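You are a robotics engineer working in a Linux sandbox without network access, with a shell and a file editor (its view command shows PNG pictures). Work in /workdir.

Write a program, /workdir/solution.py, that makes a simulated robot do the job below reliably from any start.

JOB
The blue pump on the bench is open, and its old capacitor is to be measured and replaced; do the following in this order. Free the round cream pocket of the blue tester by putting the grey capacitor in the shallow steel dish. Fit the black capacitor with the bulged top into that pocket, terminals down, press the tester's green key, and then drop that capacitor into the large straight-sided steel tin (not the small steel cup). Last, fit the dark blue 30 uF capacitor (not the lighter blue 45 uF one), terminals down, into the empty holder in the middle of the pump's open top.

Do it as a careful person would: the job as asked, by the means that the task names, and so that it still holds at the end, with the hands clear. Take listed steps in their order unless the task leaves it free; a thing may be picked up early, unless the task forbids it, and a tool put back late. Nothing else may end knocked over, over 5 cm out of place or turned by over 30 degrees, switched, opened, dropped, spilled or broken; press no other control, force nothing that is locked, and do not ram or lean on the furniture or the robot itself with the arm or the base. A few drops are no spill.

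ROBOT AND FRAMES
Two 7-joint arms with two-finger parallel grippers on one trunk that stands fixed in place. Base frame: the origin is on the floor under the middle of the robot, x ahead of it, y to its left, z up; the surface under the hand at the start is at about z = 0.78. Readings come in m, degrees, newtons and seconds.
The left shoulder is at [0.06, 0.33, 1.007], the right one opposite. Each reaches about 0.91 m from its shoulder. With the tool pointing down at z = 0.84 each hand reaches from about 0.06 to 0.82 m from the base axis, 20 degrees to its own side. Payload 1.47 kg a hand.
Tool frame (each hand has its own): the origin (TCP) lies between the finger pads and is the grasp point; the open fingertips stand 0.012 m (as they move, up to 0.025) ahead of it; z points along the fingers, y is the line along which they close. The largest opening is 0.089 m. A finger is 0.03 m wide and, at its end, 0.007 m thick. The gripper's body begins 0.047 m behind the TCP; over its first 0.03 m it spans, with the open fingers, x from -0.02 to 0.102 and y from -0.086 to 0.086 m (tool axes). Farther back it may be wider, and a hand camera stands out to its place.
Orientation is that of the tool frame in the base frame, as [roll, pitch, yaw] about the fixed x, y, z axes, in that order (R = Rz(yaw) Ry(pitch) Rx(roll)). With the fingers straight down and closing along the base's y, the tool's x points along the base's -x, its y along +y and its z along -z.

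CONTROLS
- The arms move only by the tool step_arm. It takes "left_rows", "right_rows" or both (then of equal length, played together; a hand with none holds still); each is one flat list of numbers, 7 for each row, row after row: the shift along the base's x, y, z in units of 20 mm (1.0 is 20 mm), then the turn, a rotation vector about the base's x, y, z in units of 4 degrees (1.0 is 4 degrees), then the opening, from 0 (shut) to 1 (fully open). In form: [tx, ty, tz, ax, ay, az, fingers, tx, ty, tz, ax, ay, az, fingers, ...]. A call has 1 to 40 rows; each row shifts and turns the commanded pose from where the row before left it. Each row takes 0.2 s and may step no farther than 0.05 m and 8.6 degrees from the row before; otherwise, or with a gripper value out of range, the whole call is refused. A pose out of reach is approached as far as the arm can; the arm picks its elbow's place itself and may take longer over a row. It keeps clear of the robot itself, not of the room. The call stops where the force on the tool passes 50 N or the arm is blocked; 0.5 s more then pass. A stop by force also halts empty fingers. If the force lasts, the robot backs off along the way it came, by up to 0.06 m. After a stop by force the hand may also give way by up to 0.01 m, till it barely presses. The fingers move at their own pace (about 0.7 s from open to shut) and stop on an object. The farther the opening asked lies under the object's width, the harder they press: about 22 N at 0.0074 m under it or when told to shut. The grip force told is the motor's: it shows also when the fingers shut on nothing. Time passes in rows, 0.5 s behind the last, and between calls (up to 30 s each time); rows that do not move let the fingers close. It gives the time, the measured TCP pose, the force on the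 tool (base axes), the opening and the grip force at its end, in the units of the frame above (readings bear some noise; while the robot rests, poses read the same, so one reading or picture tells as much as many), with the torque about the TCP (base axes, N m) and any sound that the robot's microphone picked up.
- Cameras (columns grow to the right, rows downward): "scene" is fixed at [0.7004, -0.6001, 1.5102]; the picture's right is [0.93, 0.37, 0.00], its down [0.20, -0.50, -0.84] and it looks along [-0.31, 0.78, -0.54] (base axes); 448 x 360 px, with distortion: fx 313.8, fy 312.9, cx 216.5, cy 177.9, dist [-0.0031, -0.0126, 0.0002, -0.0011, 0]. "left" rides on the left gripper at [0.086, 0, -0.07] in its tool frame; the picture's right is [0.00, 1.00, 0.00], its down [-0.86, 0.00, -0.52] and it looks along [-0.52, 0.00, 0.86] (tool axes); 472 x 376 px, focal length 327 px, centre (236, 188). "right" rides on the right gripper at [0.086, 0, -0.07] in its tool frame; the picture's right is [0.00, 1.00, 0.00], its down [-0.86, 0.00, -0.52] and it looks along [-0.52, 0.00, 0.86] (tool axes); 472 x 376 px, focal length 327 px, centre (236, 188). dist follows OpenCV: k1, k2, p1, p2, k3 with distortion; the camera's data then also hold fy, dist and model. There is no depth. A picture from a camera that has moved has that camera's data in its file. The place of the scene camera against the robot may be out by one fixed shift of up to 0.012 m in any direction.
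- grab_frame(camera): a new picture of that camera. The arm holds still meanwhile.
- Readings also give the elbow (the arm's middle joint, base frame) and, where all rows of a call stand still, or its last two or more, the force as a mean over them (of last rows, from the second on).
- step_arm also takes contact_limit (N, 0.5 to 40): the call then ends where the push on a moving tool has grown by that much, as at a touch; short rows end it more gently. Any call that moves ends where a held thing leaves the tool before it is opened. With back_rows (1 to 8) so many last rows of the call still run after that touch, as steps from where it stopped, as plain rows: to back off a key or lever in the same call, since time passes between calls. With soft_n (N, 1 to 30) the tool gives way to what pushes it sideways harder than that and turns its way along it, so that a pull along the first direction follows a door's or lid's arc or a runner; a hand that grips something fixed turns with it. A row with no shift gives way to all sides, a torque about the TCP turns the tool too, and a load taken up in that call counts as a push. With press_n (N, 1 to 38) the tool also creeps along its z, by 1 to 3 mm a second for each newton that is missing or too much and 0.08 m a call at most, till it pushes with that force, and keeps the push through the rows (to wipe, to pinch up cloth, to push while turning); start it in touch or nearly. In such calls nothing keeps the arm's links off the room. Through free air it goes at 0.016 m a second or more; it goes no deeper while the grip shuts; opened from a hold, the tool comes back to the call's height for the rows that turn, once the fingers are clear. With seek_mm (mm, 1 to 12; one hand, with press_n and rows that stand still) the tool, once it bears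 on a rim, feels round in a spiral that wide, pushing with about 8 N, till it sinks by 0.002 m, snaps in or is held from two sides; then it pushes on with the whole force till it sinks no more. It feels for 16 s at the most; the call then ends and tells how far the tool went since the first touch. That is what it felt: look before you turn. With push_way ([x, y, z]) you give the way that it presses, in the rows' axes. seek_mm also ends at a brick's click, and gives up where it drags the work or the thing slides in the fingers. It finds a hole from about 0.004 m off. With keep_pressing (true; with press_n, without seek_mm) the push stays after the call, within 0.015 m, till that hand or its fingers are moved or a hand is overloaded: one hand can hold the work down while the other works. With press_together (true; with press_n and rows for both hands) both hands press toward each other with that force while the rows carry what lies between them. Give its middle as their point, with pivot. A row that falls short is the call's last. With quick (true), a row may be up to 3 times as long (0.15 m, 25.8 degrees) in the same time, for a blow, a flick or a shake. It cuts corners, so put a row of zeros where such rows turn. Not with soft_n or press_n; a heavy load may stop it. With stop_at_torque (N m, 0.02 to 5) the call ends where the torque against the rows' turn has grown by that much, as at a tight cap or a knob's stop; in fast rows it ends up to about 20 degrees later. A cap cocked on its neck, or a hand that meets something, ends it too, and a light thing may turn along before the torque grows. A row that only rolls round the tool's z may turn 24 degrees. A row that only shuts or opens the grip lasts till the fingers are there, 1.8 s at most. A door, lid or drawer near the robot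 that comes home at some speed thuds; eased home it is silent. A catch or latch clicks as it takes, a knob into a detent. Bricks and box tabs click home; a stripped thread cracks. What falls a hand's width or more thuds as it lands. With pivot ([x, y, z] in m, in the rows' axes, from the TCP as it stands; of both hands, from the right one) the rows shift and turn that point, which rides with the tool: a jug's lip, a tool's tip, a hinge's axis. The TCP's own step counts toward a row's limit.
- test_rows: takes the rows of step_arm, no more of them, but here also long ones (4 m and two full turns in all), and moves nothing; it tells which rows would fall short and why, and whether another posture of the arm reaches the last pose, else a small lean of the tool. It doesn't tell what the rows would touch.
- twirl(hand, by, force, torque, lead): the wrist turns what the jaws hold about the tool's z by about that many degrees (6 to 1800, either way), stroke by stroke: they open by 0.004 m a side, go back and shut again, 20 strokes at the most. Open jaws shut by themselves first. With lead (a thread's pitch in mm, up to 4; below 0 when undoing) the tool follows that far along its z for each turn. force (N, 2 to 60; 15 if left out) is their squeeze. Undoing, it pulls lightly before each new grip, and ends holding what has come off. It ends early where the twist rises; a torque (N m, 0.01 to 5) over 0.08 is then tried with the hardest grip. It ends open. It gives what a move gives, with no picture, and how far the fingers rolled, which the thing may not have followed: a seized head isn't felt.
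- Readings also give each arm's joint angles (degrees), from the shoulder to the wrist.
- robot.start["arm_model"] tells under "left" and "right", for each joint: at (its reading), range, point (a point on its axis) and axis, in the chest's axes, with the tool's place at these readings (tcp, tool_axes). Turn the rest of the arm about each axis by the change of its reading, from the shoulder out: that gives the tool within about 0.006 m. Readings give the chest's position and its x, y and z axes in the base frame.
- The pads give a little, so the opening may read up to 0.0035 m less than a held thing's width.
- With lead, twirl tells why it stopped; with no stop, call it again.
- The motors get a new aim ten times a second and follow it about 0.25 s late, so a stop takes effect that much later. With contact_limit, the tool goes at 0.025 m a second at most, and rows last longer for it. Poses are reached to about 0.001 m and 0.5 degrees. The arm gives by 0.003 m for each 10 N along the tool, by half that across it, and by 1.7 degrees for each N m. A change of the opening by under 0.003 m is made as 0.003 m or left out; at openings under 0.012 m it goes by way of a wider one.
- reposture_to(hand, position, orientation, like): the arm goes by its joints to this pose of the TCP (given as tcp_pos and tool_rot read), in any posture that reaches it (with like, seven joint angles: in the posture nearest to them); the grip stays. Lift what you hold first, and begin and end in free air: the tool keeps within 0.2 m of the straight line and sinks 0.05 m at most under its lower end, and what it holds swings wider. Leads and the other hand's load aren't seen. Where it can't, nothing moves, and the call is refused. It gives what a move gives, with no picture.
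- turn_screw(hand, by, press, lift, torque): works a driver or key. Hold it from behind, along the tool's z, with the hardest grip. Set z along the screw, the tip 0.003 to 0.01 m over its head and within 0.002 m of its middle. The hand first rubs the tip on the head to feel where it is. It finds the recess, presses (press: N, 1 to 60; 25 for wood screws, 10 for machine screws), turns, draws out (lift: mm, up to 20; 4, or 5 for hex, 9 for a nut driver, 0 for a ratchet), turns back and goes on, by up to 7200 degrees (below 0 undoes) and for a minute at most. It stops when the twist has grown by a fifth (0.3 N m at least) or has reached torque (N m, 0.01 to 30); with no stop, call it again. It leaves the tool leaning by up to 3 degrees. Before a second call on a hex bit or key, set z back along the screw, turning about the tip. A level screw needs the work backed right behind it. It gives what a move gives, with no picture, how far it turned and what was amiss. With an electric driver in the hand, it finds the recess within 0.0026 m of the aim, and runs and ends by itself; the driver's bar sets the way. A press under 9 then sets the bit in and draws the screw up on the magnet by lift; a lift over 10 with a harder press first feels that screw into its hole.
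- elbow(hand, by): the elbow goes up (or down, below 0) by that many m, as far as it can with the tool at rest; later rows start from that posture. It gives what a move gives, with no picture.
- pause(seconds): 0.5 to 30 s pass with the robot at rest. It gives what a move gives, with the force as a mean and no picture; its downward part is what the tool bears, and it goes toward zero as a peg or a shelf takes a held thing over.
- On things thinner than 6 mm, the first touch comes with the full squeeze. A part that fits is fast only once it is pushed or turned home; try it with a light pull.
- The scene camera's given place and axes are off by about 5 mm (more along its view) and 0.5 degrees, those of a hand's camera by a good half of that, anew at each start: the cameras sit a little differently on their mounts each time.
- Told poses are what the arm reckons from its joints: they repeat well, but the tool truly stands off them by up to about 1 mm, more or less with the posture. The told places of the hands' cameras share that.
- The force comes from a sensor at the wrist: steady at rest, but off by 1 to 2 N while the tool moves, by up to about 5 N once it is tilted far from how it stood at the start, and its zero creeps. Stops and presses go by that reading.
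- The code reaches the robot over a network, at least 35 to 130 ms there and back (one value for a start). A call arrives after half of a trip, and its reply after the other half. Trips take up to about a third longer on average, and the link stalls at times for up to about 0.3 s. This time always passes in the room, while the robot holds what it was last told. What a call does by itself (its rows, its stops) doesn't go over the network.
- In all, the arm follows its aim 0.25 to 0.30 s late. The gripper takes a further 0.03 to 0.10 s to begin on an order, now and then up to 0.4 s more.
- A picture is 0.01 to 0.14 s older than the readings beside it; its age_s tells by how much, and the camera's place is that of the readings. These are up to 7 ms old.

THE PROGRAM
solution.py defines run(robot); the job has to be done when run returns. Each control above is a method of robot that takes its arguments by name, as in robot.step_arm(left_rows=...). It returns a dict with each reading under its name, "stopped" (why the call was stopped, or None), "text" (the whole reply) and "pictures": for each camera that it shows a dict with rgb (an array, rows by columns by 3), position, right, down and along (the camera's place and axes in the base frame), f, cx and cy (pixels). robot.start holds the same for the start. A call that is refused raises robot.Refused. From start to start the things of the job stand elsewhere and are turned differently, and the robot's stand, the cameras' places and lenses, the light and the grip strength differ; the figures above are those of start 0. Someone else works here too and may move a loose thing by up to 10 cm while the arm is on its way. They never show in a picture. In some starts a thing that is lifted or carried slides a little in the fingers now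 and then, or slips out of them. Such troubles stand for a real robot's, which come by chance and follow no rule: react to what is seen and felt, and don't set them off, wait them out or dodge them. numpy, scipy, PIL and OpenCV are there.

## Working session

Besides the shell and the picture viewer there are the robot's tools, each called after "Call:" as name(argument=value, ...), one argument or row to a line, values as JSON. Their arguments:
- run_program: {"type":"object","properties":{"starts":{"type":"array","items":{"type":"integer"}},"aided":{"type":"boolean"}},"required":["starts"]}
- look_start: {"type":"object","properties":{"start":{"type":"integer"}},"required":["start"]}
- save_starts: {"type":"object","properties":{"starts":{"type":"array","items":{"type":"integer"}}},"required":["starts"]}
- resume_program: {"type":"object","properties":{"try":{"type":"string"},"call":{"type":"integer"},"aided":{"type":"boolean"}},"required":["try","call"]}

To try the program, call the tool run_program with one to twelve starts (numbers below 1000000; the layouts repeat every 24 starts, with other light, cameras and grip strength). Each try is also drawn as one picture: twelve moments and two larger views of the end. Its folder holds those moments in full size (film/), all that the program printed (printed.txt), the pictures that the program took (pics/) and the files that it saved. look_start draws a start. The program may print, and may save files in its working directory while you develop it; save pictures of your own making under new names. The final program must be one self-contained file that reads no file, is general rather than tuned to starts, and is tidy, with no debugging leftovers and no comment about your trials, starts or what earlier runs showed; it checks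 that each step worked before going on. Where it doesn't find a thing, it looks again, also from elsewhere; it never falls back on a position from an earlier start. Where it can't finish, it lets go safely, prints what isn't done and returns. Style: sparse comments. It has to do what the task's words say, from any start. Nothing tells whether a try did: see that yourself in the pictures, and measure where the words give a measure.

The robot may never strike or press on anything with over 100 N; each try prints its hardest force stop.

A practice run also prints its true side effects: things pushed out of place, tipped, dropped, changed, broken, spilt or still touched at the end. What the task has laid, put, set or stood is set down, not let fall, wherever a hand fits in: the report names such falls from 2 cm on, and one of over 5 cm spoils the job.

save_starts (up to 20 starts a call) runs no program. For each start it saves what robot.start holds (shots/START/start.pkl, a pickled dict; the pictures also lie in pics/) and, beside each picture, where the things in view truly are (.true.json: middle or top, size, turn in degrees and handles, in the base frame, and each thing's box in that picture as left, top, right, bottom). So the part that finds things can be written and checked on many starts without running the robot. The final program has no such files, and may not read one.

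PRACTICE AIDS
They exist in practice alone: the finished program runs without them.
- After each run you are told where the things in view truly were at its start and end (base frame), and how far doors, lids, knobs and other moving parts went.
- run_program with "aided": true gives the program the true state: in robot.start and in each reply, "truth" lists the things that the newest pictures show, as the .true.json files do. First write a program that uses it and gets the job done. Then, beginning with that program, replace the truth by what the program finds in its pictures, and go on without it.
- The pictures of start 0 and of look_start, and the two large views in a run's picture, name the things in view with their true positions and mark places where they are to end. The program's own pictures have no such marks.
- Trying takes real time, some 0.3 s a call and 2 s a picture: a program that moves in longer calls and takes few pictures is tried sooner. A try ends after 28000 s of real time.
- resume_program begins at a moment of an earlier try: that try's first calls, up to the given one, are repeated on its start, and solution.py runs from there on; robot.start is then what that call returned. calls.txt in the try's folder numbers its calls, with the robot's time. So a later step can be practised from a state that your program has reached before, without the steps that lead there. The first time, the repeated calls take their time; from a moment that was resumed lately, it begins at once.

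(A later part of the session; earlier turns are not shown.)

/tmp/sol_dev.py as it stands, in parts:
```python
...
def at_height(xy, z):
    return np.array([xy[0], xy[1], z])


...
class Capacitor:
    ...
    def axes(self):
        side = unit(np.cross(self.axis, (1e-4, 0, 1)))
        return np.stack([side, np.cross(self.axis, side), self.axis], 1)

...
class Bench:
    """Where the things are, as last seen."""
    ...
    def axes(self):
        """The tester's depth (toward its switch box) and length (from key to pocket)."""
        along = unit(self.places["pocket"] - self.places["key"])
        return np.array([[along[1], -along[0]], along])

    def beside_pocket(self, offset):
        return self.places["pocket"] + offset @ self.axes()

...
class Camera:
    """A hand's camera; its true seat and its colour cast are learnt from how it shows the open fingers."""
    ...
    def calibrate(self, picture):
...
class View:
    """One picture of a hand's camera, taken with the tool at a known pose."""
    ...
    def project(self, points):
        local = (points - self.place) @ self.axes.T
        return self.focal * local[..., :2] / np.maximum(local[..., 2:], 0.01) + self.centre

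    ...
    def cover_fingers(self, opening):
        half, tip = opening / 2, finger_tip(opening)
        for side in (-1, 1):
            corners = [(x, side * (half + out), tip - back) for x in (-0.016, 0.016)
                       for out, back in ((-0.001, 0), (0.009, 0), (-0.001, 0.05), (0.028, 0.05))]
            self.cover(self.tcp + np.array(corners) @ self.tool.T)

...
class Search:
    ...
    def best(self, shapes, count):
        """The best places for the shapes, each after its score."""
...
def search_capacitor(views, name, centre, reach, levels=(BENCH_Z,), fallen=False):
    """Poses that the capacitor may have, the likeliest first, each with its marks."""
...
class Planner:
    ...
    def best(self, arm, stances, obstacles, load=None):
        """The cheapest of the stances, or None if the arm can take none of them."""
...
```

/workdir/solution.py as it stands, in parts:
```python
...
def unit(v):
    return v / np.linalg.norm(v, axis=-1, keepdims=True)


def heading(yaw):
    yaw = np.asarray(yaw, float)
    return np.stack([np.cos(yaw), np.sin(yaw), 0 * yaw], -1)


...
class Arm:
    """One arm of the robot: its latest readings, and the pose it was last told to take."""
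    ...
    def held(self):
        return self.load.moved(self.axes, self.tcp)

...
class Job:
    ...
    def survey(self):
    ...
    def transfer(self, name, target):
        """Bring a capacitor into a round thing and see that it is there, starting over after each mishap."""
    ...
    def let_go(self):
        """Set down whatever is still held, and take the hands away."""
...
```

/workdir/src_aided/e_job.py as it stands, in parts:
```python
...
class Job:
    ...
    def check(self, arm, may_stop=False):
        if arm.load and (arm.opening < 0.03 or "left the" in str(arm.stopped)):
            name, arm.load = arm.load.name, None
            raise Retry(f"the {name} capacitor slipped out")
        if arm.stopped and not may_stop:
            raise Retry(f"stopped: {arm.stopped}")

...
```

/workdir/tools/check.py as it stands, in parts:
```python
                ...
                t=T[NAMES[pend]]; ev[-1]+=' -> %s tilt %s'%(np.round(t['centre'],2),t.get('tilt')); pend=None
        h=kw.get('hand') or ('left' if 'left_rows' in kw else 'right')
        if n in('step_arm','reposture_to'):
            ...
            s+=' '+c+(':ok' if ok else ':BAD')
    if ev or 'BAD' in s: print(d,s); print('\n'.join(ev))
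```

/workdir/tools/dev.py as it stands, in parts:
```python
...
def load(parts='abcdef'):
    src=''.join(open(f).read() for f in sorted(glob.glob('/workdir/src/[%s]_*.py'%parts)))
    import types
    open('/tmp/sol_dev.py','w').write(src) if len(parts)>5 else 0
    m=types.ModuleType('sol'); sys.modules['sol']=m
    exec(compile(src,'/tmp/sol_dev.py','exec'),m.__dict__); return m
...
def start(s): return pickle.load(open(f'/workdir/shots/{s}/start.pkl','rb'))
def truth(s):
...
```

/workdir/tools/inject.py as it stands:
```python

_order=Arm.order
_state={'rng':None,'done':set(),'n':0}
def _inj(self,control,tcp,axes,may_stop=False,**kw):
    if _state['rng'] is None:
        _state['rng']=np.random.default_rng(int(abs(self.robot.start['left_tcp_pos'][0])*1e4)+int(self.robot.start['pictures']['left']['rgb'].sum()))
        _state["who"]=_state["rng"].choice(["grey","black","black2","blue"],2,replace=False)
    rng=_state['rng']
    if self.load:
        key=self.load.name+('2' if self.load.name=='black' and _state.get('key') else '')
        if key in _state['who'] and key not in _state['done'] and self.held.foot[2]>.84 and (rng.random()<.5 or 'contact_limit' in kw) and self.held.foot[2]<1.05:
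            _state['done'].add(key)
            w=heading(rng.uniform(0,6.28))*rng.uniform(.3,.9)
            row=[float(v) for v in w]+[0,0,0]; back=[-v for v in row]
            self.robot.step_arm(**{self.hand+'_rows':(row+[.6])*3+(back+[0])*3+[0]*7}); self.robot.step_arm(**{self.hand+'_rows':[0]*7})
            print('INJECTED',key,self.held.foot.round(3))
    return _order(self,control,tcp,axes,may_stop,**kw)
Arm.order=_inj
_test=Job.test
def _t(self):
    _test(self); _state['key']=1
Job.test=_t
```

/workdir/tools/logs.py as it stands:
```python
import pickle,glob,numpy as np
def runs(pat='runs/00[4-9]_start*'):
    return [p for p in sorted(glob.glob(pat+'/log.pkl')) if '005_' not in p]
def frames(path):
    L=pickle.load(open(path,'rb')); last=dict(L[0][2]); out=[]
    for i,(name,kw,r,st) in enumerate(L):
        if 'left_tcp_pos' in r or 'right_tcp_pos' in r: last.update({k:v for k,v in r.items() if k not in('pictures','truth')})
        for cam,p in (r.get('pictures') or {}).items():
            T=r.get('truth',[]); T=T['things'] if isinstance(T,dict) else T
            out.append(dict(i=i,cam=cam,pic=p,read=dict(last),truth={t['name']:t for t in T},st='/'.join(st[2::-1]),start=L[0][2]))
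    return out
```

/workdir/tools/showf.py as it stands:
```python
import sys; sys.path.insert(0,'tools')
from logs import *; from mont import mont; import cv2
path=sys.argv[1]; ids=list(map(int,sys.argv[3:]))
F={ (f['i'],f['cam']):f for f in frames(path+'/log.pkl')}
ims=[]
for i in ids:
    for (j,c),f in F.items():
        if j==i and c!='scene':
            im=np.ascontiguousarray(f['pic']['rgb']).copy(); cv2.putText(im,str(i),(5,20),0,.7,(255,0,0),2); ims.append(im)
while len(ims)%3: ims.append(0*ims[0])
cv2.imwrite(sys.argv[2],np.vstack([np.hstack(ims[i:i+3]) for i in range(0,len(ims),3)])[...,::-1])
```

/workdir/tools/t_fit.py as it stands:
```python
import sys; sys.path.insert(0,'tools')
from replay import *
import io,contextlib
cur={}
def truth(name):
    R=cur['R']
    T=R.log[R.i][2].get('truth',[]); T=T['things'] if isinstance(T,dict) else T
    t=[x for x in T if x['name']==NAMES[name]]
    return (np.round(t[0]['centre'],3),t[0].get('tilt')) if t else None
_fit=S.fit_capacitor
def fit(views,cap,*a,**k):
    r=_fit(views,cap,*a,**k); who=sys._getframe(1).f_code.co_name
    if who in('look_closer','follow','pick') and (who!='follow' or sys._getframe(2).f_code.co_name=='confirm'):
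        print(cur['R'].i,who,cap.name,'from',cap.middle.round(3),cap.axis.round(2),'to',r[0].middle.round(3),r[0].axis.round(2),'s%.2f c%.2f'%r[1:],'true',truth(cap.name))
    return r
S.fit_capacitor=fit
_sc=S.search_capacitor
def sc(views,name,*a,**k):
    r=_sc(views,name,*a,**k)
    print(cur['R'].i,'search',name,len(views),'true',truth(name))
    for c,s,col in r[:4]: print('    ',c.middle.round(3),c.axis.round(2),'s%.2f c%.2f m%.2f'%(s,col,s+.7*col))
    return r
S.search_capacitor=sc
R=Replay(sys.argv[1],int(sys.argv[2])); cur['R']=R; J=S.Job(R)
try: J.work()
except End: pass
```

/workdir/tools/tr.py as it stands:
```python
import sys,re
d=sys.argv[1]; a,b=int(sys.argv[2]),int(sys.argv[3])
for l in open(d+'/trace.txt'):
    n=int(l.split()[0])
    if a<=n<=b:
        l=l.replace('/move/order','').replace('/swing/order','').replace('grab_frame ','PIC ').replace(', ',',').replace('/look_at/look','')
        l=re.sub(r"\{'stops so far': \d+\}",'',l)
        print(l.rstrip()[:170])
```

```bash
cd /workdir && python - <<'EOF'
import pickle,glob
for d in sorted(glob.glob('runs/025_*')):
    L=pickle.load(open(d+'/log.pkl','rb'))
    for i,(n,kw,r,st) in enumerate(L):
        if 'press_n' in kw:
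            h='left' if 'left_rows' in kw else 'right'
            print(d[-2:],i,'seek' if 'seek_mm' in kw else 'press',r[h+'_wrist_force'],round(r['time_s']-[e for e in L[:i] if 'time_s' in e[2]][-1][2]['time_s'],1),r.get('heard'),str(r['stopped'])[:150],{k:v for k,v in r.items() if not k.startswith(('left','right','chest','stop')) and k not in('time_s','text','pictures','truth','heard')})
EOF
python tools/tr.py runs/025_start64 121 150 | cut -c1-125
```

```text
59 60 press [-17.9, 2.0, 38.1] 2.2 click None {}
59 127 seek [0.1, -0.4, 0.3] 5.4 None stopped in row 2 (right hand): it sank and bears again, or is held from two sides; the commanded pose is now the measured one {'the right tool went since the first touch': [0.0019, 0.0004, -0.0428]}
60 65 press [-19.4, -4.5, 38.4] 2.2 click None {}
60 122 seek [0.4, 0.1, -0.2] 9.6 None stopped in row 2 (left hand): it sank and bears again, or is held from two sides; the commanded pose is now the measured one {'the left tool went since the first touch': [-0.0004, 0.0042, -0.0444]}
61 63 press [-17.5, 5.7, 37.7] 2.1 click None {}
61 114 seek [-0.8, 0.7, 0.3] 10.2 None stopped in row 2 (right hand): it sank and bears again, or is held from two sides; the commanded pose is now the measured one {'the right tool went since the first touch': [0.0048, -0.001, -0.0443]}
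62 63 press [-18.4, -6.4, 38.2] 2.3 click None {}
62 116 seek [-0.2, 0.2, 0.2] 18.9 None stopped in row 2 (left hand): it sank and bears again, or is held from two sides; the commanded pose is now the measured one {'the left tool went since the first touch': [-0.0048, -0.0014, -0.045]}
63 65 press [-17.5, 0.6, 37.7] 2.2 click None {}
63 120 seek [-0.1, 0.3, 0.0] 16.5 None stopped in row 2 (right hand): it sank and bears again, or is held from two sides; the commanded pose is now the measured one {'the right tool went since the first touch': [0.0007, 0.0076, -0.0443]}
64 56 seek [0.0, 0.8, -0.3] 4.7 None stopped in row 2 (right hand): it sank and bears again, or is held from two sides; the commanded pose is now the measured one {'the right tool went since the first touch': [-0.0009, 0.0016, -0.0331]}
64 70 press [-13.2, 13.3, 38.7] 2.2 click None {}
64 130 seek [-0.1, 0.6, -1.5] 10.1 None stopped in row 2 (right hand): it sank and bears again, or is held from two sides; the commanded pose is now the measured one {'the right tool went since the first touch': [0.0021, 0.0039, -0.0064]}
121 201.8 swing r [0.6452,-0.4214,1.0633] [-170.6,-62.2,-21.4] F [0.0,0.8,-1.5] o 0.0392 20.8
122 203.0 swing r [0.6941,-0.5183,1.1498] [179.4,-61.8,-16.0] F [1.0,2.2,-1.2] o 0.0392 21.4
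123 204.3 travel r [0.7423,-0.5667,1.2058] [179.8,-61.6,-18.6] F [0.5,0.6,-1.6] o 0.0392 21.3
124 PIC transfer/put/look right #123
125 206.3 lower r [0.8408,-0.6013,1.2062] [179.8,-61.7,-19.0] F [0.2,0.8,-1.2] o 0.0392 20.5
126 208.5 lower r [0.8409,-0.6015,1.1838] [179.8,-61.6,-19.0] F [-0.1,0.4,-1.5] o 0.0392 20.9
127 PIC transfer/put/look right #126
128 209.7 lower r [0.8371,-0.6043,1.1776] [179.8,-61.6,-19.0] F [0.1,0.9,-1.4] o 0.0392 21.0
129 211.1 put r [0.8366,-0.6038,1.172] [179.5,-61.4,-18.7] F [0.2,1.0,-0.4] o 0.0392 21.4 CONTACT
130 PIC transfer/put/look right #129
131 221.2 put r [0.8383,-0.5997,1.1657] [179.8,-61.2,-19.3] F [-0.1,0.6,-1.5] o 0.0392 20.9 stopped in row 2 (right hand): it
132 PIC transfer/put/look right #131
133 227.6 lift_clear r [0.8385,-0.599,1.1958] [179.8,-61.3,-19.2] F [0.3,1.0,-1.4] o 0.0392 21.3
134 229.4 travel r [0.8034,-0.316,1.2294] [-179.9,-61.2,0.8] F [0.5,0.4,-1.3] o 0.0392 20.9
135 231.9 travel r [0.6736,-0.4561,0.9817] [-179.9,-59.5,-11.8] F [0.2,0.0,-1.9] o 0.0392 20.9
136 PIC transfer/put/look right #135
137 233.9 lower r [0.673,-0.4571,0.9816] [-179.7,-58.8,-12.0] F [-0.1,0.5,-1.5] o 0.0392 21.2
138 239.0 lower r [0.673,-0.457,0.8685] [-179.7,-58.8,-12.0] F [0.0,0.3,-1.5] o 0.0392 20.8
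139 PIC transfer/put/look right #138
140 240.2 lower r [0.673,-0.457,0.8615] [179.7,-58.4,-11.5] F [0.2,0.6,-1.6] o 0.0392 20.9
141 241.3 put r [0.6738,-0.4576,0.8582] [179.8,-58.5,-11.5] F [0.0,0.5,0.1] o 0.0392 20.8 CONTACT
142 242.5 grip r [0.6733,-0.4574,0.858] [179.8,-58.5,-11.5] F [0.1,0.5,-0.1] o 0.0665 0.0
143 244.5 put r [0.673,-0.4578,0.9926] [179.8,-58.5,-11.5] F [0.4,0.8,-0.2] o 0.0665 0.1
144 PIC _tr/transfer/look right #143
145 250.1 travel r [0.555,-0.425,0.9729] [-179.6,-62.1,-15.3] F [0.3,0.5,-0.4] o 0.0665 0.2
146 251.5 grip r [0.5555,-0.426,0.9722] [-179.6,-62.0,-15.3] F [0.1,0.6,-0.1] o 0.0889 0.0
147 PIC pick right #146
148 253.1 travel r [0.6745,-0.4576,0.9445] [-179.5,-61.9,-15.4] F [-0.4,0.7,-0.4] o 0.0889 0.0
149 PIC _pk/pick/look right #148
150 254.2 pick r [0.673,-0.4568,0.9174] [-179.5,-62.0,-15.4] F [-0.1,0.7,-0.2] o 0.0661 0.1
```

```bash
cd /workdir && cat src/[a-f]_*.py tools/inject.py tools/logger.py > solution.py && python -c "import ast;ast.parse(open('solution.py').read())"
```

```text
(no output)
```

Call:
run_program(
  starts=[65,66,67,68,69,70,71,72,73,74],
  aided=true,
)

```text
start 65: the program ran to its end; ended at 277 s after 162 calls; force stops 0; side effects: none; picture: runs/026_start65/film.png
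truly, at the start (base frame, m): grey used capacitor middle [0.7, 0.015, 0.843], turned -90.0 degrees; nut dish middle [0.562, -0.18, 0.801], turned 29.0 degrees; bulged capacitor middle [0.513, 0.076, 0.825], turned -104.0 degrees; pocket of the capacitor tester top [0.7, 0.015, 0.801], turned -90.0 degrees; green test key middle [0.7, -0.08, 0.836], slid to -0.0 (shut 0.0, open 0.004); scrap tin middle [0.356, 0.328, 0.825], turned -63.0 degrees; new dark blue thirty microfarad capacitor middle [0.376, 0.095, 0.822], turned 158.0 degrees; blue pump capacitor holder top [0.6, 0.34, 1.049], turned -90.0 degrees
truly, at the end (base frame, m): grey used capacitor middle [0.563, -0.18, 0.836], turned -136.0 degrees; nut dish middle [0.562, -0.18, 0.801], turned 29.0 degrees; bulged capacitor middle [0.358, 0.351, 0.832], turned -30.0 degrees; pocket of the capacitor tester top [0.7, 0.015, 0.801], turned -90.0 degrees; green test key middle [0.7, -0.08, 0.836], slid to -0.0 (shut 0.0, open 0.004); scrap tin middle [0.356, 0.329, 0.825], turned -63.0 degrees; new dark blue thirty microfarad capacitor middle [0.601, 0.339, 1.091], turned -171.0 degrees
truly, parts that move: green test key slides from 0 (shut) to 4 (open) mm: -0 at the start, -0 to 3.6 on the way, -0 at the end; orange breaker lever turns from -32 (shut) to 32 (open) degrees: -32 at the start, -32 to -32 on the way, -32 at the end; blue pump impeller turns from 0 (shut) to 360 (open) degrees: 0 at the start, 0 to 0 on the way, 0 at the end; right bench drawer slides from 0 (shut) to 330 (open) mm: 0 at the start, 0 to 0 on the way, 0 at the end
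INJECTED black [0.513 0.074 0.908]
the black capacitor slipped out of the fingers
INJECTED black2 [0.699 0.013 0.882]
the black capacitor slipped out of the fingers
The job is done.

start 66: the program ran to its end; ended at 310 s after 165 calls; force stops 0; side effects: none; picture: runs/026_start66/film.png
truly, at the start (base frame, m): grey used capacitor middle [0.65, -0.035, 0.843], turned -90.0 degrees; nut dish middle [0.499, -0.249, 0.801], turned 69.0 degrees; bulged capacitor middle [0.508, -0.029, 0.825], turned 103.0 degrees; pocket of the capacitor tester top [0.65, -0.035, 0.801], turned -90.0 degrees; green test key middle [0.65, -0.13, 0.836], slid to -0.0 (shut 0.0, open 0.004); scrap tin middle [0.348, 0.181, 0.825], turned -37.0 degrees; new dark blue thirty microfarad capacitor middle [0.421, 0.025, 0.822], turned 107.0 degrees; blue pump cord middle [0.598, 0.139, 0.921]; blue submersible pump middle [0.548, 0.251, 0.947], turned -90.0 degrees
truly, at the end (base frame, m): grey used capacitor middle [0.5, -0.249, 0.836], turned -143.0 degrees; nut dish middle [0.499, -0.249, 0.801], turned 69.0 degrees; bulged capacitor middle [0.343, 0.188, 0.829], turned -150.0 degrees; pocket of the capacitor tester top [0.65, -0.035, 0.801], turned -90.0 degrees; green test key middle [0.65, -0.13, 0.836], slid to -0.0 (shut 0.0, open 0.004); scrap tin middle [0.348, 0.181, 0.825], turned -37.0 degrees; new dark blue thirty microfarad capacitor middle [0.551, 0.29, 1.091], turned 148.0 degrees
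truly, parts that move: green test key slides from 0 (shut) to 4 (open) mm: -0 at the start, -0 to 3.7 on the way, -0 at the end; orange breaker lever turns from -32 (shut) to 32 (open) degrees: -32 at the start, -32 to -32 on the way, -32 at the end; blue pump impeller turns from 0 (shut) to 360 (open) degrees: 0 at the start, 0 to 0 on the way, 0 at the end; right bench drawer slides from 0 (shut) to 330 (open) mm: 0 at the start, 0 to 0 on the way, 0 at the end
INJECTED black2 [0.46  0.091 0.934]
the black capacitor slipped out of the fingers
INJECTED blue [0.42  0.026 0.908]
the blue capacitor slipped out of the fingers
148 reposture_to REFUSED it found no way there; nothing moved
150 reposture_to REFUSED it found no way there; nothing moved
The job is done.

start 67: the program ran to its end; ended at 264 s after 137 calls; force stops 0; side effects: none; picture: runs/026_start67/film.png
truly, at the start (base frame, m): grey used capacitor middle [0.7, -0.135, 0.843], turned -90.0 degrees; nut dish middle [0.505, -0.353, 0.801], turned -68.0 degrees; bulged capacitor middle [0.537, -0.168, 0.825], turned -125.0 degrees; pocket of the capacitor tester top [0.7, -0.135, 0.801], turned -90.0 degrees; green test key middle [0.7, -0.23, 0.836], slid to -0.0 (shut 0.0, open 0.004); scrap tin middle [0.335, 0.099, 0.825], turned 2.0 degrees; new dark blue thirty microfarad capacitor middle [0.395, -0.072, 0.822], turned 97.0 degrees; blue pump capacitor holder top [0.6, 0.19, 1.049], turned -90.0 degrees; blue submersible pump middle [0.598, 0.151, 0.947], turned -90.0 degrees; blue pump cord middle [0.646, 0.041, 0.923]
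truly, at the end (base frame, m): grey used capacitor middle [0.505, -0.353, 0.836], turned -103.0 degrees; nut dish middle [0.505, -0.353, 0.801], turned -68.0 degrees; bulged capacitor middle [0.351, 0.116, 0.832], turned -76.0 degrees; pocket of the capacitor tester top [0.7, -0.135, 0.801], turned -90.0 degrees; green test key middle [0.7, -0.23, 0.836], slid to -0.0 (shut 0.0, open 0.004); scrap tin middle [0.336, 0.1, 0.825], turned 2.0 degrees; new dark blue thirty microfarad capacitor middle [0.601, 0.19, 1.091], turned 128.0 degrees; blue pump capacitor holder top [0.6, 0.19, 1.049], turned -90.0 degrees
truly, parts that move: green test key slides from 0 (shut) to 4 (open) mm: -0 at the start, -0 to 3.6 on the way, -0 at the end; blue pump impeller turns from 0 (shut) to 360 (open) degrees: 0 at the start, 0 to 0 on the way, 0 at the end
INJECTED grey [ 0.7   -0.135  0.911]
the grey capacitor slipped out of the fingers
The job is done.

start 68: the program ran to its end; ended at 284 s after 165 calls; force stops 0; side effects: none; picture: runs/026_start68/film.png
truly, at the start (base frame, m): grey used capacitor middle [0.7, -0.285, 0.843], turned -90.0 degrees; nut dish middle [0.497, -0.44, 0.801], turned 58.0 degrees; bulged capacitor middle [0.578, -0.288, 0.825], turned -31.0 degrees; pocket of the capacitor tester top [0.7, -0.285, 0.801], turned -90.0 degrees; green test key middle [0.7, -0.38, 0.836], slid to -0.0 (shut 0.0, open 0.004); scrap tin middle [0.312, -0.039, 0.825], turned -144.0 degrees; new dark blue thirty microfarad capacitor middle [0.456, -0.076, 0.822], turned -101.0 degrees; blue pump capacitor holder top [0.6, 0.04, 1.049], turned -90.0 degrees; blue submersible pump middle [0.598, 0.001, 0.947], turned -90.0 degrees
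truly, at the end (base frame, m): grey used capacitor middle [0.498, -0.44, 0.836], turned -103.0 degrees; nut dish middle [0.497, -0.44, 0.801], turned 58.0 degrees; bulged capacitor middle [0.311, -0.039, 0.829], turned 30.0 degrees; pocket of the capacitor tester top [0.7, -0.285, 0.801], turned -90.0 degrees; green test key middle [0.7, -0.38, 0.836], slid to -0.0 (shut 0.0, open 0.004); scrap tin middle [0.312, -0.039, 0.825], turned -144.0 degrees; new dark blue thirty microfarad capacitor middle [0.6, 0.041, 1.091], turned -97.0 degrees; blue pump capacitor holder top [0.6, 0.04, 1.049], turned -90.0 degrees
truly, parts that move: green test key slides from 0 (shut) to 4 (open) mm: -0 at the start, -0 to 3.8 on the way, -0 at the end; orange breaker lever turns from -32 (shut) to 32 (open) degrees: -32 at the start, -32 to -32 on the way, -32 at the end
INJECTED grey [ 0.497 -0.44   0.905]
the grey capacitor slipped out of the fingers
INJECTED black [ 0.701 -0.285  0.906]
the black capacitor slipped out of the fingers
The job is done.

start 69: the program ran to its end; ended at 344 s after 163 calls; force stops 0; side effects: none; picture: runs/026_start69/film.png
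truly, at the start (base frame, m): grey used capacitor middle [0.718, -0.555, 0.843], turned -135.0 degrees; nut dish middle [0.342, -0.474, 0.801], turned 1.0 degrees; bulged capacitor middle [0.484, -0.376, 0.825], turned -63.0 degrees; pocket of the capacitor tester top [0.718, -0.555, 0.801], turned -135.0 degrees; green test key middle [0.651, -0.622, 0.836], slid to -0.0 (shut 0.0, open 0.004); scrap tin middle [0.651, -0.113, 0.825], turned -58.0 degrees; new dark blue thirty microfarad capacitor middle [0.531, -0.291, 0.822], turned -80.0 degrees; blue pump capacitor holder top [0.877, -0.255, 1.049], turned -135.0 degrees
truly, at the end (base frame, m): grey used capacitor middle [0.342, -0.475, 0.836], turned -78.0 degrees; nut dish middle [0.342, -0.474, 0.801], turned 1.0 degrees; bulged capacitor middle [0.651, -0.114, 0.829], turned -42.0 degrees; pocket of the capacitor tester top [0.718, -0.555, 0.801], turned -135.0 degrees; green test key middle [0.651, -0.622, 0.836], slid to -0.0 (shut 0.0, open 0.004); scrap tin middle [0.651, -0.113, 0.825], turned -58.0 degrees; new dark blue thirty microfarad capacitor middle [0.877, -0.253, 1.091], turned -54.0 degrees
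truly, parts that move: green test key slides from 0 (shut) to 4 (open) mm: -0 at the start, -0 to 3.8 on the way, -0 at the end; blue pump impeller turns from 0 (shut) to 360 (open) degrees: 0 at the start, 0 to 0 on the way, 0 at the end; right bench drawer slides from 0 (shut) to 330 (open) mm: 0 at the start, 0 to 0 on the way, 0 at the end
INJECTED grey [ 0.719 -0.556  0.912]
the grey capacitor slipped out of the fingers
INJECTED blue [ 0.531 -0.29   0.907]
the blue capacitor slipped out of the fingers
The job is done.

start 70: the program ran to its end; ended at 268 s after 152 calls; force stops 0; side effects: none; picture: runs/026_start70/film.png
truly, at the start (base frame, m): grey used capacitor middle [0.8, 0.215, 0.843], turned -90.0 degrees; nut dish middle [0.634, -0.029, 0.801], turned -27.0 degrees; bulged capacitor middle [0.645, 0.136, 0.825], turned 173.0 degrees; pocket of the capacitor tester top [0.8, 0.215, 0.801], turned -90.0 degrees; green test key middle [0.8, 0.12, 0.836], slid to -0.0 (shut 0.0, open 0.004); scrap tin middle [0.497, 0.484, 0.825], turned -105.0 degrees; new dark blue thirty microfarad capacitor middle [0.604, 0.282, 0.822], turned -59.0 degrees; blue pump capacitor holder top [0.7, 0.54, 1.049], turned -90.0 degrees
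truly, at the end (base frame, m): grey used capacitor middle [0.635, -0.03, 0.836], turned -116.0 degrees; nut dish middle [0.634, -0.029, 0.801], turned -27.0 degrees; bulged capacitor middle [0.497, 0.484, 0.829], turned -153.0 degrees; pocket of the capacitor tester top [0.8, 0.215, 0.801], turned -90.0 degrees; green test key middle [0.8, 0.12, 0.836], slid to -0.0 (shut 0.0, open 0.004); scrap tin middle [0.497, 0.484, 0.825], turned -105.0 degrees; new dark blue thirty microfarad capacitor middle [0.7, 0.54, 1.091], turned -56.0 degrees; blue pump capacitor holder top [0.7, 0.54, 1.049], turned -90.0 degrees
truly, parts that move: green test key slides from 0 (shut) to 4 (open) mm: -0 at the start, -0 to 3.6 on the way, -0 at the end; orange breaker lever turns from -32 (shut) to 32 (open) degrees: -32 at the start, -32 to -32 on the way, -32 at the end; blue pump impeller turns from 0 (shut) to 360 (open) degrees: 0 at the start, 0 to 0 on the way, 0 at the end; right bench drawer slides from 0 (shut) to 330 (open) mm: 0 at the start, 0 to 0 on the way, 0 at the end
the grey capacitor slipped out of the fingers
INJECTED black2 [0.801 0.215 0.881]
the black capacitor slipped out of the fingers
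The job is done.

start 71: the program ran to its end; ended at 389 s after 190 calls; force stops 0; side effects: none; picture: runs/026_start71/film.png
truly, at the start (base frame, m): grey used capacitor middle [0.7, -0.085, 0.843], turned -90.0 degrees; nut dish middle [0.493, -0.266, 0.801], turned -159.0 degrees; bulged capacitor middle [0.422, -0.037, 0.825], turned -120.0 degrees; pocket of the capacitor tester top [0.7, -0.085, 0.801], turned -90.0 degrees; green test key middle [0.7, -0.18, 0.836], slid to -0.0 (shut 0.0, open 0.004); scrap tin middle [0.351, 0.163, 0.825], turned 161.0 degrees; new dark blue thirty microfarad capacitor middle [0.508, 0.031, 0.822], turned -24.0 degrees
truly, at the end (base frame, m): grey used capacitor middle [0.495, -0.265, 0.836], turned -147.0 degrees; nut dish middle [0.493, -0.266, 0.801], turned -159.0 degrees; bulged capacitor middle [0.353, 0.186, 0.832], turned -38.0 degrees; pocket of the capacitor tester top [0.7, -0.085, 0.801], turned -90.0 degrees; green test key middle [0.7, -0.18, 0.836], slid to -0.0 (shut 0.0, open 0.004); scrap tin middle [0.351, 0.164, 0.825], turned 161.0 degrees; new dark blue thirty microfarad capacitor middle [0.599, 0.239, 1.091], turned -71.0 degrees
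truly, parts that move: green test key slides from 0 (shut) to 4 (open) mm: -0 at the start, -0 to 3.8 on the way, -0 at the end; blue pump impeller turns from 0 (shut) to 360 (open) degrees: 0 at the start, 0 to 0 on the way, 0 at the end; orange breaker lever turns from -32 (shut) to 32 (open) degrees: -32 at the start, -32 to -32 on the way, -32 at the end; right bench drawer slides from 0 (shut) to 330 (open) mm: 0 at the start, 0 to 0 on the way, 0 at the end
INJECTED grey [ 0.701 -0.085  0.911]
the grey capacitor slipped out of the fingers
INJECTED blue [0.509 0.029 0.868]
the blue capacitor slipped out of the fingers
The job is done.

start 72: the program ran to its end; ended at 382 s after 193 calls; force stops 0; side effects: none; picture: runs/026_start72/film.png
truly, at the start (base frame, m): grey used capacitor middle [0.65, 0.065, 0.843], turned -90.0 degrees; nut dish middle [0.393, -0.124, 0.801], turned -157.0 degrees; bulged capacitor middle [0.477, 0.111, 0.825], turned -15.0 degrees; pocket of the capacitor tester top [0.65, 0.065, 0.801], turned -90.0 degrees; green test key middle [0.65, -0.03, 0.836], slid to -0.0 (shut 0.0, open 0.004); scrap tin middle [0.257, 0.345, 0.825], turned 114.0 degrees; new dark blue thirty microfarad capacitor middle [0.464, 0.181, 0.822], turned 154.0 degrees; blue submersible pump middle [0.548, 0.351, 0.947], turned -90.0 degrees; blue pump cord middle [0.596, 0.241, 0.923]
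truly, at the end (base frame, m): grey used capacitor middle [0.394, -0.125, 0.836], turned -144.0 degrees; nut dish middle [0.393, -0.124, 0.801], turned -157.0 degrees; bulged capacitor middle [0.257, 0.345, 0.829], turned -81.0 degrees; pocket of the capacitor tester top [0.65, 0.065, 0.801], turned -90.0 degrees; green test key middle [0.65, -0.03, 0.836], slid to -0.0 (shut 0.0, open 0.004); scrap tin middle [0.257, 0.345, 0.825], turned 114.0 degrees; new dark blue thirty microfarad capacitor middle [0.55, 0.39, 1.091], turned 160.0 degrees
truly, parts that move: green test key slides from 0 (shut) to 4 (open) mm: -0 at the start, -0 to 3.8 on the way, -0 at the end; orange breaker lever turns from -32 (shut) to 32 (open) degrees: -32 at the start, -32 to -32 on the way, -32 at the end; blue pump impeller turns from 0 (shut) to 360 (open) degrees: 0 at the start, 0 to 0 on the way, 0 at the end; right bench drawer slides from 0 (shut) to 330 (open) mm: 0 at the start, 0 to 0 on the way, 0 at the end
INJECTED black2 [0.651 0.063 0.881]
the black capacitor slipped out of the fingers
INJECTED blue [0.465 0.183 0.867]
the blue capacitor slipped out of the fingers
the blue capacitor is not where it was
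The job is done.

start 73: the program ran to its end; ended at 419 s after 198 calls; force stops 0; side effects: none; picture: runs/026_start73/film.png
truly, at the start (base frame, m): grey used capacitor middle [0.65, -0.135, 0.843], turned -90.0 degrees; nut dish middle [0.323, -0.287, 0.801], turned 3.0 degrees; bulged capacitor middle [0.475, -0.119, 0.825], turned 122.0 degrees; pocket of the capacitor tester top [0.65, -0.135, 0.801], turned -90.0 degrees; green test key middle [0.65, -0.23, 0.836], slid to -0.0 (shut 0.0, open 0.004); scrap tin middle [0.293, 0.092, 0.825], turned 159.0 degrees; new dark blue thirty microfarad capacitor middle [0.424, -0.029, 0.822], turned -119.0 degrees; blue pump capacitor holder top [0.55, 0.19, 1.049], turned -90.0 degrees; blue submersible pump middle [0.548, 0.151, 0.947], turned -90.0 degrees; blue pump cord middle [0.596, 0.041, 0.923]
truly, at the end (base frame, m): grey used capacitor middle [0.322, -0.289, 0.814], turned 159.0 degrees; nut dish middle [0.323, -0.287, 0.801], turned 3.0 degrees; bulged capacitor middle [0.302, 0.115, 0.832], turned 128.0 degrees; pocket of the capacitor tester top [0.65, -0.135, 0.801], turned -90.0 degrees; green test key middle [0.65, -0.23, 0.836], slid to -0.0 (shut 0.0, open 0.004); scrap tin middle [0.293, 0.093, 0.825], turned 159.0 degrees; new dark blue thirty microfarad capacitor middle [0.55, 0.19, 1.091], turned -78.0 degrees; blue pump capacitor holder top [0.55, 0.19, 1.049], turned -90.0 degrees
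truly, parts that move: green test key slides from 0 (shut) to 4 (open) mm: -0 at the start, -0 to 3.9 on the way, -0 at the end; blue pump impeller turns from 0 (shut) to 360 (open) degrees: 0 at the start, 0 to 0 on the way, 0 at the end; orange breaker lever turns from -32 (shut) to 32 (open) degrees: -32 at the start, -32 to -32 on the way, -32 at the end; right bench drawer slides from 0 (shut) to 330 (open) mm: 0 at the start, 0 to 0 on the way, 0 at the end
INJECTED grey [ 0.65  -0.136  0.881]
the grey capacitor slipped out of the fingers
INJECTED black2 [ 0.65  -0.135  0.91 ]
the black capacitor slipped out of the fingers
The job is done.

start 74: the program ran to its end; ended at 400 s after 181 calls; force stops 0; side effects: none; picture: runs/026_start74/film.png
truly, at the start (base frame, m): grey used capacitor middle [0.8, 0.215, 0.843], turned -90.0 degrees; nut dish middle [0.501, 0.011, 0.801], turned -99.0 degrees; bulged capacitor middle [0.501, 0.179, 0.825], turned 90.0 degrees; pocket of the capacitor tester top [0.8, 0.215, 0.801], turned -90.0 degrees; green test key middle [0.8, 0.12, 0.836], slid to -0.0 (shut 0.0, open 0.004); scrap tin middle [0.437, 0.508, 0.825], turned -55.0 degrees; new dark blue thirty microfarad capacitor middle [0.571, 0.372, 0.822], turned 90.0 degrees
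truly, at the end (base frame, m): grey used capacitor middle [0.502, 0.011, 0.836], turned -110.0 degrees; nut dish middle [0.501, 0.011, 0.801], turned -99.0 degrees; bulged capacitor middle [0.452, 0.489, 0.832], turned 105.0 degrees; green test key middle [0.8, 0.12, 0.836], slid to -0.0 (shut 0.0, open 0.004); scrap tin middle [0.438, 0.507, 0.825], turned -55.0 degrees; new dark blue thirty microfarad capacitor middle [0.701, 0.54, 1.091], turned -170.0 degrees
truly, parts that move: green test key slides from 0 (shut) to 4 (open) mm: -0 at the start, -0 to 3.7 on the way, -0 at the end; orange breaker lever turns from -32 (shut) to 32 (open) degrees: -32 at the start, -32 to -32 on the way, -32 at the end; blue pump impeller turns from 0 (shut) to 360 (open) degrees: 0 at the start, 0 to 0 on the way, 0 at the end; right bench drawer slides from 0 (shut) to 330 (open) mm: 0 at the start, 0 to 0 on the way, 0 at the end
INJECTED black2 [0.7   0.282 1.001]
the black capacitor slipped out of the fingers
INJECTED blue [0.571 0.372 0.868]
the blue capacitor slipped out of the fingers
the blue capacitor is not where it was
The job is done.
```

```bash
cd /workdir && python - <<'EOF'
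s=open('tools/check.py').read()
s=s.replace("        h=kw.get('hand')","""        if 'click' in str(r.get('heard')) and 'press_key' in st and keyok is None and last:
            keyok=(last['black'].get('tilt'),np.round(np.array(last['black']['centre'])-last['pocket']['top'],3))
        h=kw.get('hand')""")
s=s.replace("    if ev or 'BAD' in s: print(d,s); print('\\n'.join(ev))","""    if last and (last['blue'].get('tilt',0)>3 or keyok is None or keyok[0]>3 or abs(keyok[1][2]-.045)>.002): s+=' BAD blue tilt %s key %s'%(last['blue'].get('tilt'),keyok)
    if ev or 'BAD' in s: print(d,s); print('\\n'.join(ev))""")
open('tools/check.py','w').write(s)
EOF
python tools/check.py runs/026_* | cut -c1-140; (python tools/t_fit.py runs/026_start72 400 2>&1 | grep -v '^     ' | grep -A3 -B4 "not where" | cut -c1-200 > /tmp/o8.txt &) ; python tools/t_fit.py runs/026_start74 400 2>&1 | grep -v '^     ' | grep -A3 -B4 "not where" | cut -c1-200; sleep 20; cat /tmp/o8.txt
```

```text
runs/026_start65  grey:ok black:ok blue:ok
   38 black lost in take/travel/swing/_inj 6.0s after grip, up 0.127 away 0.001 -> [0.52 0.07 0.82] tilt 0
   102 black lost in travel/lift_clear/_inj 4.5s after grip, up 0.080 away 0.000 -> [0.7  0.02 0.85] tilt 0
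runs/026_start66  grey:ok black:ok blue:ok
   80 black lost in take/travel/swing/_inj 8.6s after grip, up 0.132 away 0.230 -> [0.46 0.09 0.82] tilt 0
   128 blue lost in take/travel/swing/_inj 6.4s after grip, up 0.128 away 0.000 -> [ 0.38 -0.03  0.8 ] tilt 90
runs/026_start67  grey:ok black:ok blue:ok
   15 grey lost in take/travel/swing/_inj 6.0s after grip, up 0.110 away 0.001 -> [ 0.7  -0.14  0.84] tilt 0
runs/026_start68  grey:ok black:ok blue:ok
   18 grey lost in put/lower/_inj 10.9s after grip, up 0.103 away 0.255 -> [ 0.5  -0.44  0.84] tilt 0
   67 black lost in put/lower/_inj 9.0s after grip, up 0.125 away 0.122 -> [ 0.7  -0.28  0.85] tilt 0
runs/026_start69  grey:ok black:ok blue:ok
   17 grey lost in take/travel/swing/_inj 6.0s after grip, up 0.109 away 0.001 -> [ 0.72 -0.55  0.84] tilt 0
   127 blue lost in take/travel/swing/_inj 7.7s after grip, up 0.125 away 0.001 -> [ 0.6  -0.32  0.8 ] tilt 90
runs/026_start70  grey:ok black:ok blue:ok
   15 grey lost in pick/_inj 2.1s after grip, up 0.079 away 0.001 -> [0.8  0.22 0.84] tilt 0
   95 black lost in travel/lift_clear/_inj 4.5s after grip, up 0.080 away 0.000 -> [0.8  0.22 0.85] tilt 0
runs/026_start71  grey:ok black:ok blue:BAD
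   16 grey lost in take/travel/swing/_inj 5.6s after grip, up 0.110 away 0.001 -> [ 0.7  -0.08  0.84] tilt 0
   132 blue lost in travel/lift_clear/_inj 4.7s after grip, up 0.088 away 0.001 -> [0.47 0.08 0.8 ] tilt 90
runs/026_start72  grey:ok black:ok blue:ok
   77 black lost in travel/lift_clear/_inj 5.2s after grip, up 0.080 away 0.001 -> [0.65 0.06 0.85] tilt 0
   124 blue lost in travel/lift_clear/_inj 4.7s after grip, up 0.088 away 0.001 -> [0.42 0.22 0.8 ] tilt 90
runs/026_start73  grey:ok black:ok blue:ok
   15 grey lost in travel/lift_clear/_inj 4.6s after grip, up 0.079 away 0.000 -> [ 0.65 -0.12  0.86] tilt 35
   117 black lost in take/travel/swing/_inj 6.3s after grip, up 0.110 away 0.000 -> [ 0.65 -0.14  0.85] tilt 0
runs/026_start74  grey:ok black:ok blue:ok
   79 black lost in take/travel/swing/_inj 8.9s after grip, up 0.201 away 0.124 -> [0.69 0.21 0.8 ] tilt 90
   140 blue lost in travel/lift_clear/_inj 4.9s after grip, up 0.088 away 0.001 -> [0.59 0.31 0.8 ] tilt 90
147 search blue 1 true (array([0.588, 0.312, 0.8  ]), 90)
149 search blue 1 true (array([0.588, 0.312, 0.8  ]), 90)
151 search blue 2 true (array([0.588, 0.312, 0.8  ]), 90)
173 search blue 1 true (array([0.701, 0.54 , 1.091]), 0)
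the blue capacitor is not where it was
176 search grey 1 true (array([0.502, 0.011, 0.836]), 0)
176 search blue 1 true (array([0.701, 0.54 , 1.091]), 0)
178 search blue 1 true (array([0.701, 0.54 , 1.091]), 0)
132 search blue 1 true (array([0.416, 0.219, 0.8  ]), 90)
136 search blue 1 true (array([0.416, 0.219, 0.8  ]), 90)
138 search blue 2 true (array([0.416, 0.219, 0.8  ]), 90)
159 search blue 1 true (array([0.436, 0.191, 0.822]), 0)
the blue capacitor is not where it was
163 search grey 1 true (array([ 0.394, -0.125,  0.836]), 0)
163 search blue 1 true (array([0.436, 0.191, 0.822]), 0)
165 search blue 1 true (array([0.436, 0.191, 0.822]), 0)
```

```bash
cd /workdir && python tools/tr.py runs/026_start74 160 181 | cut -c1-120; python tools/showf.py runs/026_start74 v/a2.png 151 162 173; python tools/showf.py runs/026_start72 v/a3.png 138 154 159; python -c "
import cv2,numpy as np; cv2.imwrite('v/a1.png',np.vstack([cv2.imread('v/a2.png'),cv2.imread('v/a3.png')]))"; grep PIC <(python tools/tr.py runs/026_start72 136 162)
```

```text
160 355.2 swing/_inj/order l [0.5739,0.4418,1.1503] [-179.7,-53.9,12.1] F [-0.6,-0.2,-0.8] o 0.0396 28.6
161 356.2 swing/_inj/order l [0.567,0.4962,1.205] [-180.0,-63.5,18.1] F [-0.5,-0.9,-0.3] o 0.0396 27.9
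162 PIC transfer/put/look left #162
163 358.5 move/_inj/order l [0.6899,0.5347,1.2061] [179.8,-61.3,18.3] F [-1.0,-0.4,-0.6] o 0.0396 27.4
164 360.1 move/_inj/order l [0.6893,0.5343,1.1812] [179.8,-61.3,18.3] F [-0.4,-1.0,-1.2] o 0.0396 28.0
165 PIC transfer/put/look left #165
166 361.4 move/_inj/order l [0.6896,0.5341,1.178] [179.8,-61.3,18.3] F [-0.4,-0.4,-0.7] o 0.0396 27.8
167 362.8 move/_inj/order l [0.6888,0.5339,1.1725] [180.0,-61.8,18.2] F [-0.7,-0.6,0.4] o 0.0396 27.7 CONTACT
168 PIC transfer/put/look left #168
169 372.0 move/_inj/order l [0.685,0.5339,1.13] [-178.4,-61.7,17.4] F [-0.4,-0.5,1.2] o 0.0396 27.2 stopped in row 2 (le
170 PIC transfer/put/look left #170
171 373.7 move/_inj/order l [0.6851,0.5339,1.13] [-178.3,-61.7,17.4] F [-0.4,-0.8,0.5] o 0.0655 0.0
172 375.3 move/_inj/order l [0.6852,0.5335,1.2139] [-178.3,-61.6,17.4] F [-0.9,-0.7,-0.1] o 0.0655 0.1
173 PIC <lambda>/transfer/look left #173
174 378.1 swing/_inj/order l [0.6619,0.5258,1.2422] [-179.8,-31.2,18.0] F [-0.1,-0.2,0.4] o 0.0655 0.0
175 379.3 move/_inj/order l [0.6619,0.5265,1.2417] [179.9,-31.1,18.2] F [0.1,-0.1,0.4] o 0.0887 0.1
176 PIC tour left #176
177 391.1 swing/_inj/order l [0.667,0.5276,1.2376] [179.9,-31.1,18.2] F [-0.3,0.2,0.6] o 0.0887 0.2
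178 PIC look_closer left #178
179 394.1 swing/_inj/order l [0.6395,0.6032,1.2361] [179.8,-31.1,18.1] F [-0.1,-0.2,-0.1] o 0.0887 0.0
180 PIC look_closer left #180
181 400.3 swing/_inj/order l [0.2279,0.5287,1.2997] [-180.0,-20.2,49.9] F [0.2,-0.1,0.5] o 0.0887 0.0
136 PIC look_closer right #136
138 PIC look_closer right #138
141 PIC transfer/pick/look right #141
144 PIC transfer/pick/look right #144
146 PIC transfer/pick/look right #146
151 PIC transfer/put/look right #151
154 PIC transfer/put/look right #154
159 PIC <lambda>/transfer/look right #159
```

View /workdir/v/a1.png

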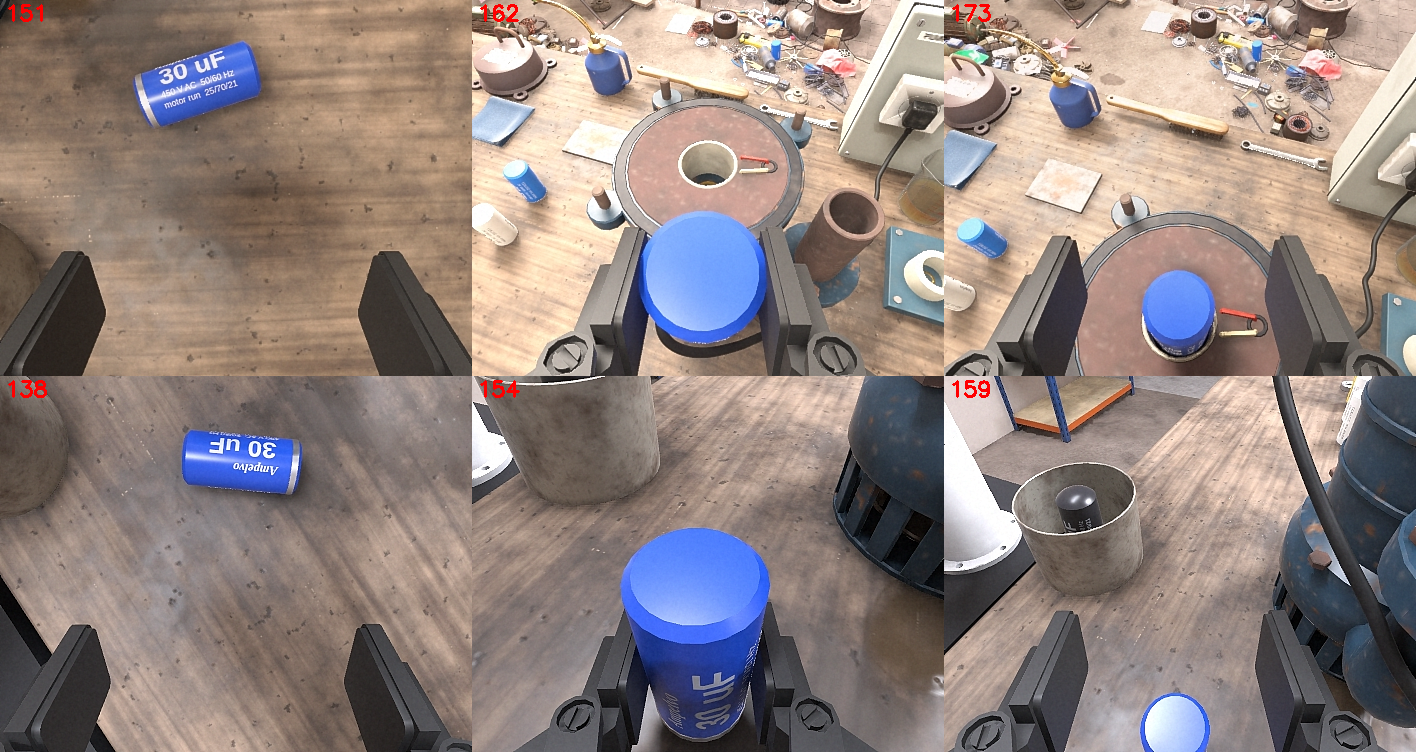

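```bash
cd /workdir && cat > tools/t_light.py <<'EOF'
import os; os.environ['OMP_NUM_THREADS']=os.environ['OPENBLAS_NUM_THREADS']='1'
import sys; sys.path.insert(0,'tools')
from dev import *; from logs import frames
import cv2; cv2.setNumThreads(1)
from scipy.spatial.transform import Rotation
S=load('abcdef')
for d in sys.argv[1:]:
    s=int(d.split('start')[1]); P=truth(s%24); F=[f for f in frames(d+'/log.pkl') if f['cam']!='scene']
    cams={h:S.Camera() for h in('left','right')}
    for f in F[:2]: cams[f['cam']].calibrate(f['pic'])
    B=S.Bench(); B.places=P; best=(0,0,0,0)
    for f in F[:2]+F[-4:]:
        h=f['cam']; r=f['read']; v=S.View(f['pic'],cams[h],np.array(r[h+'_tcp_pos']),Rotation.from_euler('xyz',r[h+'_tool_rot'],degrees=True).as_matrix()); v.cover_fingers(r[h+'_opening'])
        c=B.beside_pocket((0.05,0.6))
        if np.abs(v.project(S.at_height(c,.82))-v.centre).max()>350: continue
        for cap,su,co in S.search_capacitor([v],'blue',c,.25):
            if su>.42 and co>=best[0] and np.linalg.norm(cap.foot[:2]-P['holder'])>.12: best=(round(co,2),round(su,2),f['i'],((cap.foot[:2]-P['pocket'])@B.axes().T).round(2).tolist())
    print(s,best,end=' | ',flush=True)
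EOF
(python tools/t_light.py runs/020_* runs/025_* > /tmp/s1.txt 2>&1 &); python tools/t_light.py runs/024_* runs/026_* > /tmp/s2.txt 2>&1; sleep 5; cat /tmp/s1.txt /tmp/s2.txt | sed 's/np.float[0-9]*//g'
```

```text
41 (0, 0, 0, 0) | 42 ((0.11), (0.46), 114, [-0.05, 0.63]) | 43 ((0.08), (0.46), 106, [-0.05, 0.63]) | 44 ((0.09), (0.71), 0, [-0.05, 0.69]) | 45 (0, 0, 0, 0) | 46 ((0.13), (0.47), 114, [-0.05, 0.63]) | 47 ((0.06), (0.74), 113, [-0.05, 0.69]) | 48 ((0.1), (0.46), 163, [-0.05, 0.63]) | 49 ((0.1), (0.48), 113, [-0.05, 0.63]) | 50 ((0.06), (0.47), 104, [-0.06, 0.63]) | 51 ((0.0), (0.46), 0, [-0.0, 0.52]) | 52 ((0.17), (0.7), 0, [-0.04, 0.69]) | 59 ((0.12), (0.44), 131, [-0.05, 0.64]) | 60 ((0.1), (0.43), 126, [-0.05, 0.63]) | 61 ((0.1), (0.5), 0, [-0.12, 0.65]) | 62 ((0.06), (0.47), 120, [-0.05, 0.63]) | 63 ((0.08), (0.73), 124, [-0.05, 0.69]) | 64 ((0.07), (0.77), 166, [-0.05, 0.69]) | 1005 ((0.11), (0.72), 162, [-0.05, 0.69]) | 1019 ((0.12), (0.7), 0, [-0.05, 0.68]) | 1024 ((0.13), (0.51), 0, [-0.1, 0.57]) | 1029 ((0.1), (0.68), 155, [-0.05, 0.69]) | 1053 ((0.14), (0.7), 142, [-0.05, 0.69]) | 45 ((0.08), (0.73), 141, [-0.05, 0.69]) | 53 ((0.04), (0.43), 200, [-0.05, 0.63]) | 54 ((0.09), (0.46), 105, [-0.06, 0.63]) | 55 ((0.1), (0.43), 129, [-0.05, 0.63]) | 56 ((0.0), (0.43), 0, [-0.01, 0.56]) | 57 ((0.08), (0.72), 107, [-0.05, 0.69]) | 58 ((0.11), (0.43), 115, [-0.05, 0.63]) | 65 ((0.0), (0.46), 0, [0.01, 0.61]) | 66 ((0.0), (0.44), 0, [0.06, 0.37]) | 67 ((0.08), (0.46), 128, [-0.06, 0.63]) | 68 ((0.12), (0.75), 0, [-0.05, 0.69]) | 69 ((0.13), (0.43), 161, [-0.06, 0.63]) | 70 ((0.09), (0.44), 146, [-0.05, 0.63]) | 71 ((0.08), (0.75), 188, [-0.05, 0.68]) | 72 ((0.1), (0.44), 184, [-0.05, 0.63]) | 73 ((0.11), (0.45), 197, [-0.05, 0.63]) | 74 ((0.11), (0.44), 176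, [-0.06, 0.63]) | 
```

```bash
cd /workdir && cat > tools/inject3.py <<'EOF'

_order=Arm.order
_state={'rng':None,'done':False}
def _inj(self,control,tcp,axes,may_stop=False,**kw):
    if _state['rng'] is None:
        _state['rng']=np.random.default_rng(int(self.robot.start['pictures']['left']['rgb'].sum()))
    rng=_state['rng']
    if self.load and self.load.name=='blue' and not _state['done'] and self.held.foot[2]>.98 and (rng.random()<.45 or 'contact_limit' in kw):
        _state['done']=True
        way=tcp-self.tcp; w=unit(at_height(way,0)+1e-3*heading(rng.uniform(0,6.28)))*rng.uniform(0,.7)
        row=[float(v) for v in w]+[0,0,0]; back=[-v for v in row]
        self.robot.step_arm(**{self.hand+'_rows':(row+[.6])*3+(back+[0])*3+[0]*7}); self.robot.step_arm(**{self.hand+'_rows':[0]*7})
        print('INJECTED',((self.held.foot[:2]-self.bench.places['holder'])@self.bench.axes().T).round(3),self.held.foot[2].round(3))
    return _order(self,control,tcp,axes,may_stop,**kw)
Arm.order=_inj
def _work(self):
    try:
        self.survey(); self.transfer('blue','holder'); print('OK')
    except GiveUp as why: print('GIVEUP',why)
    self.let_go()
Job.work=_work
EOF
cat src/[a-f]_*.py tools/inject3.py tools/logger.py > solution.py && python -c "import ast;ast.parse(open('solution.py').read())"
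```

```text
(no output)
```

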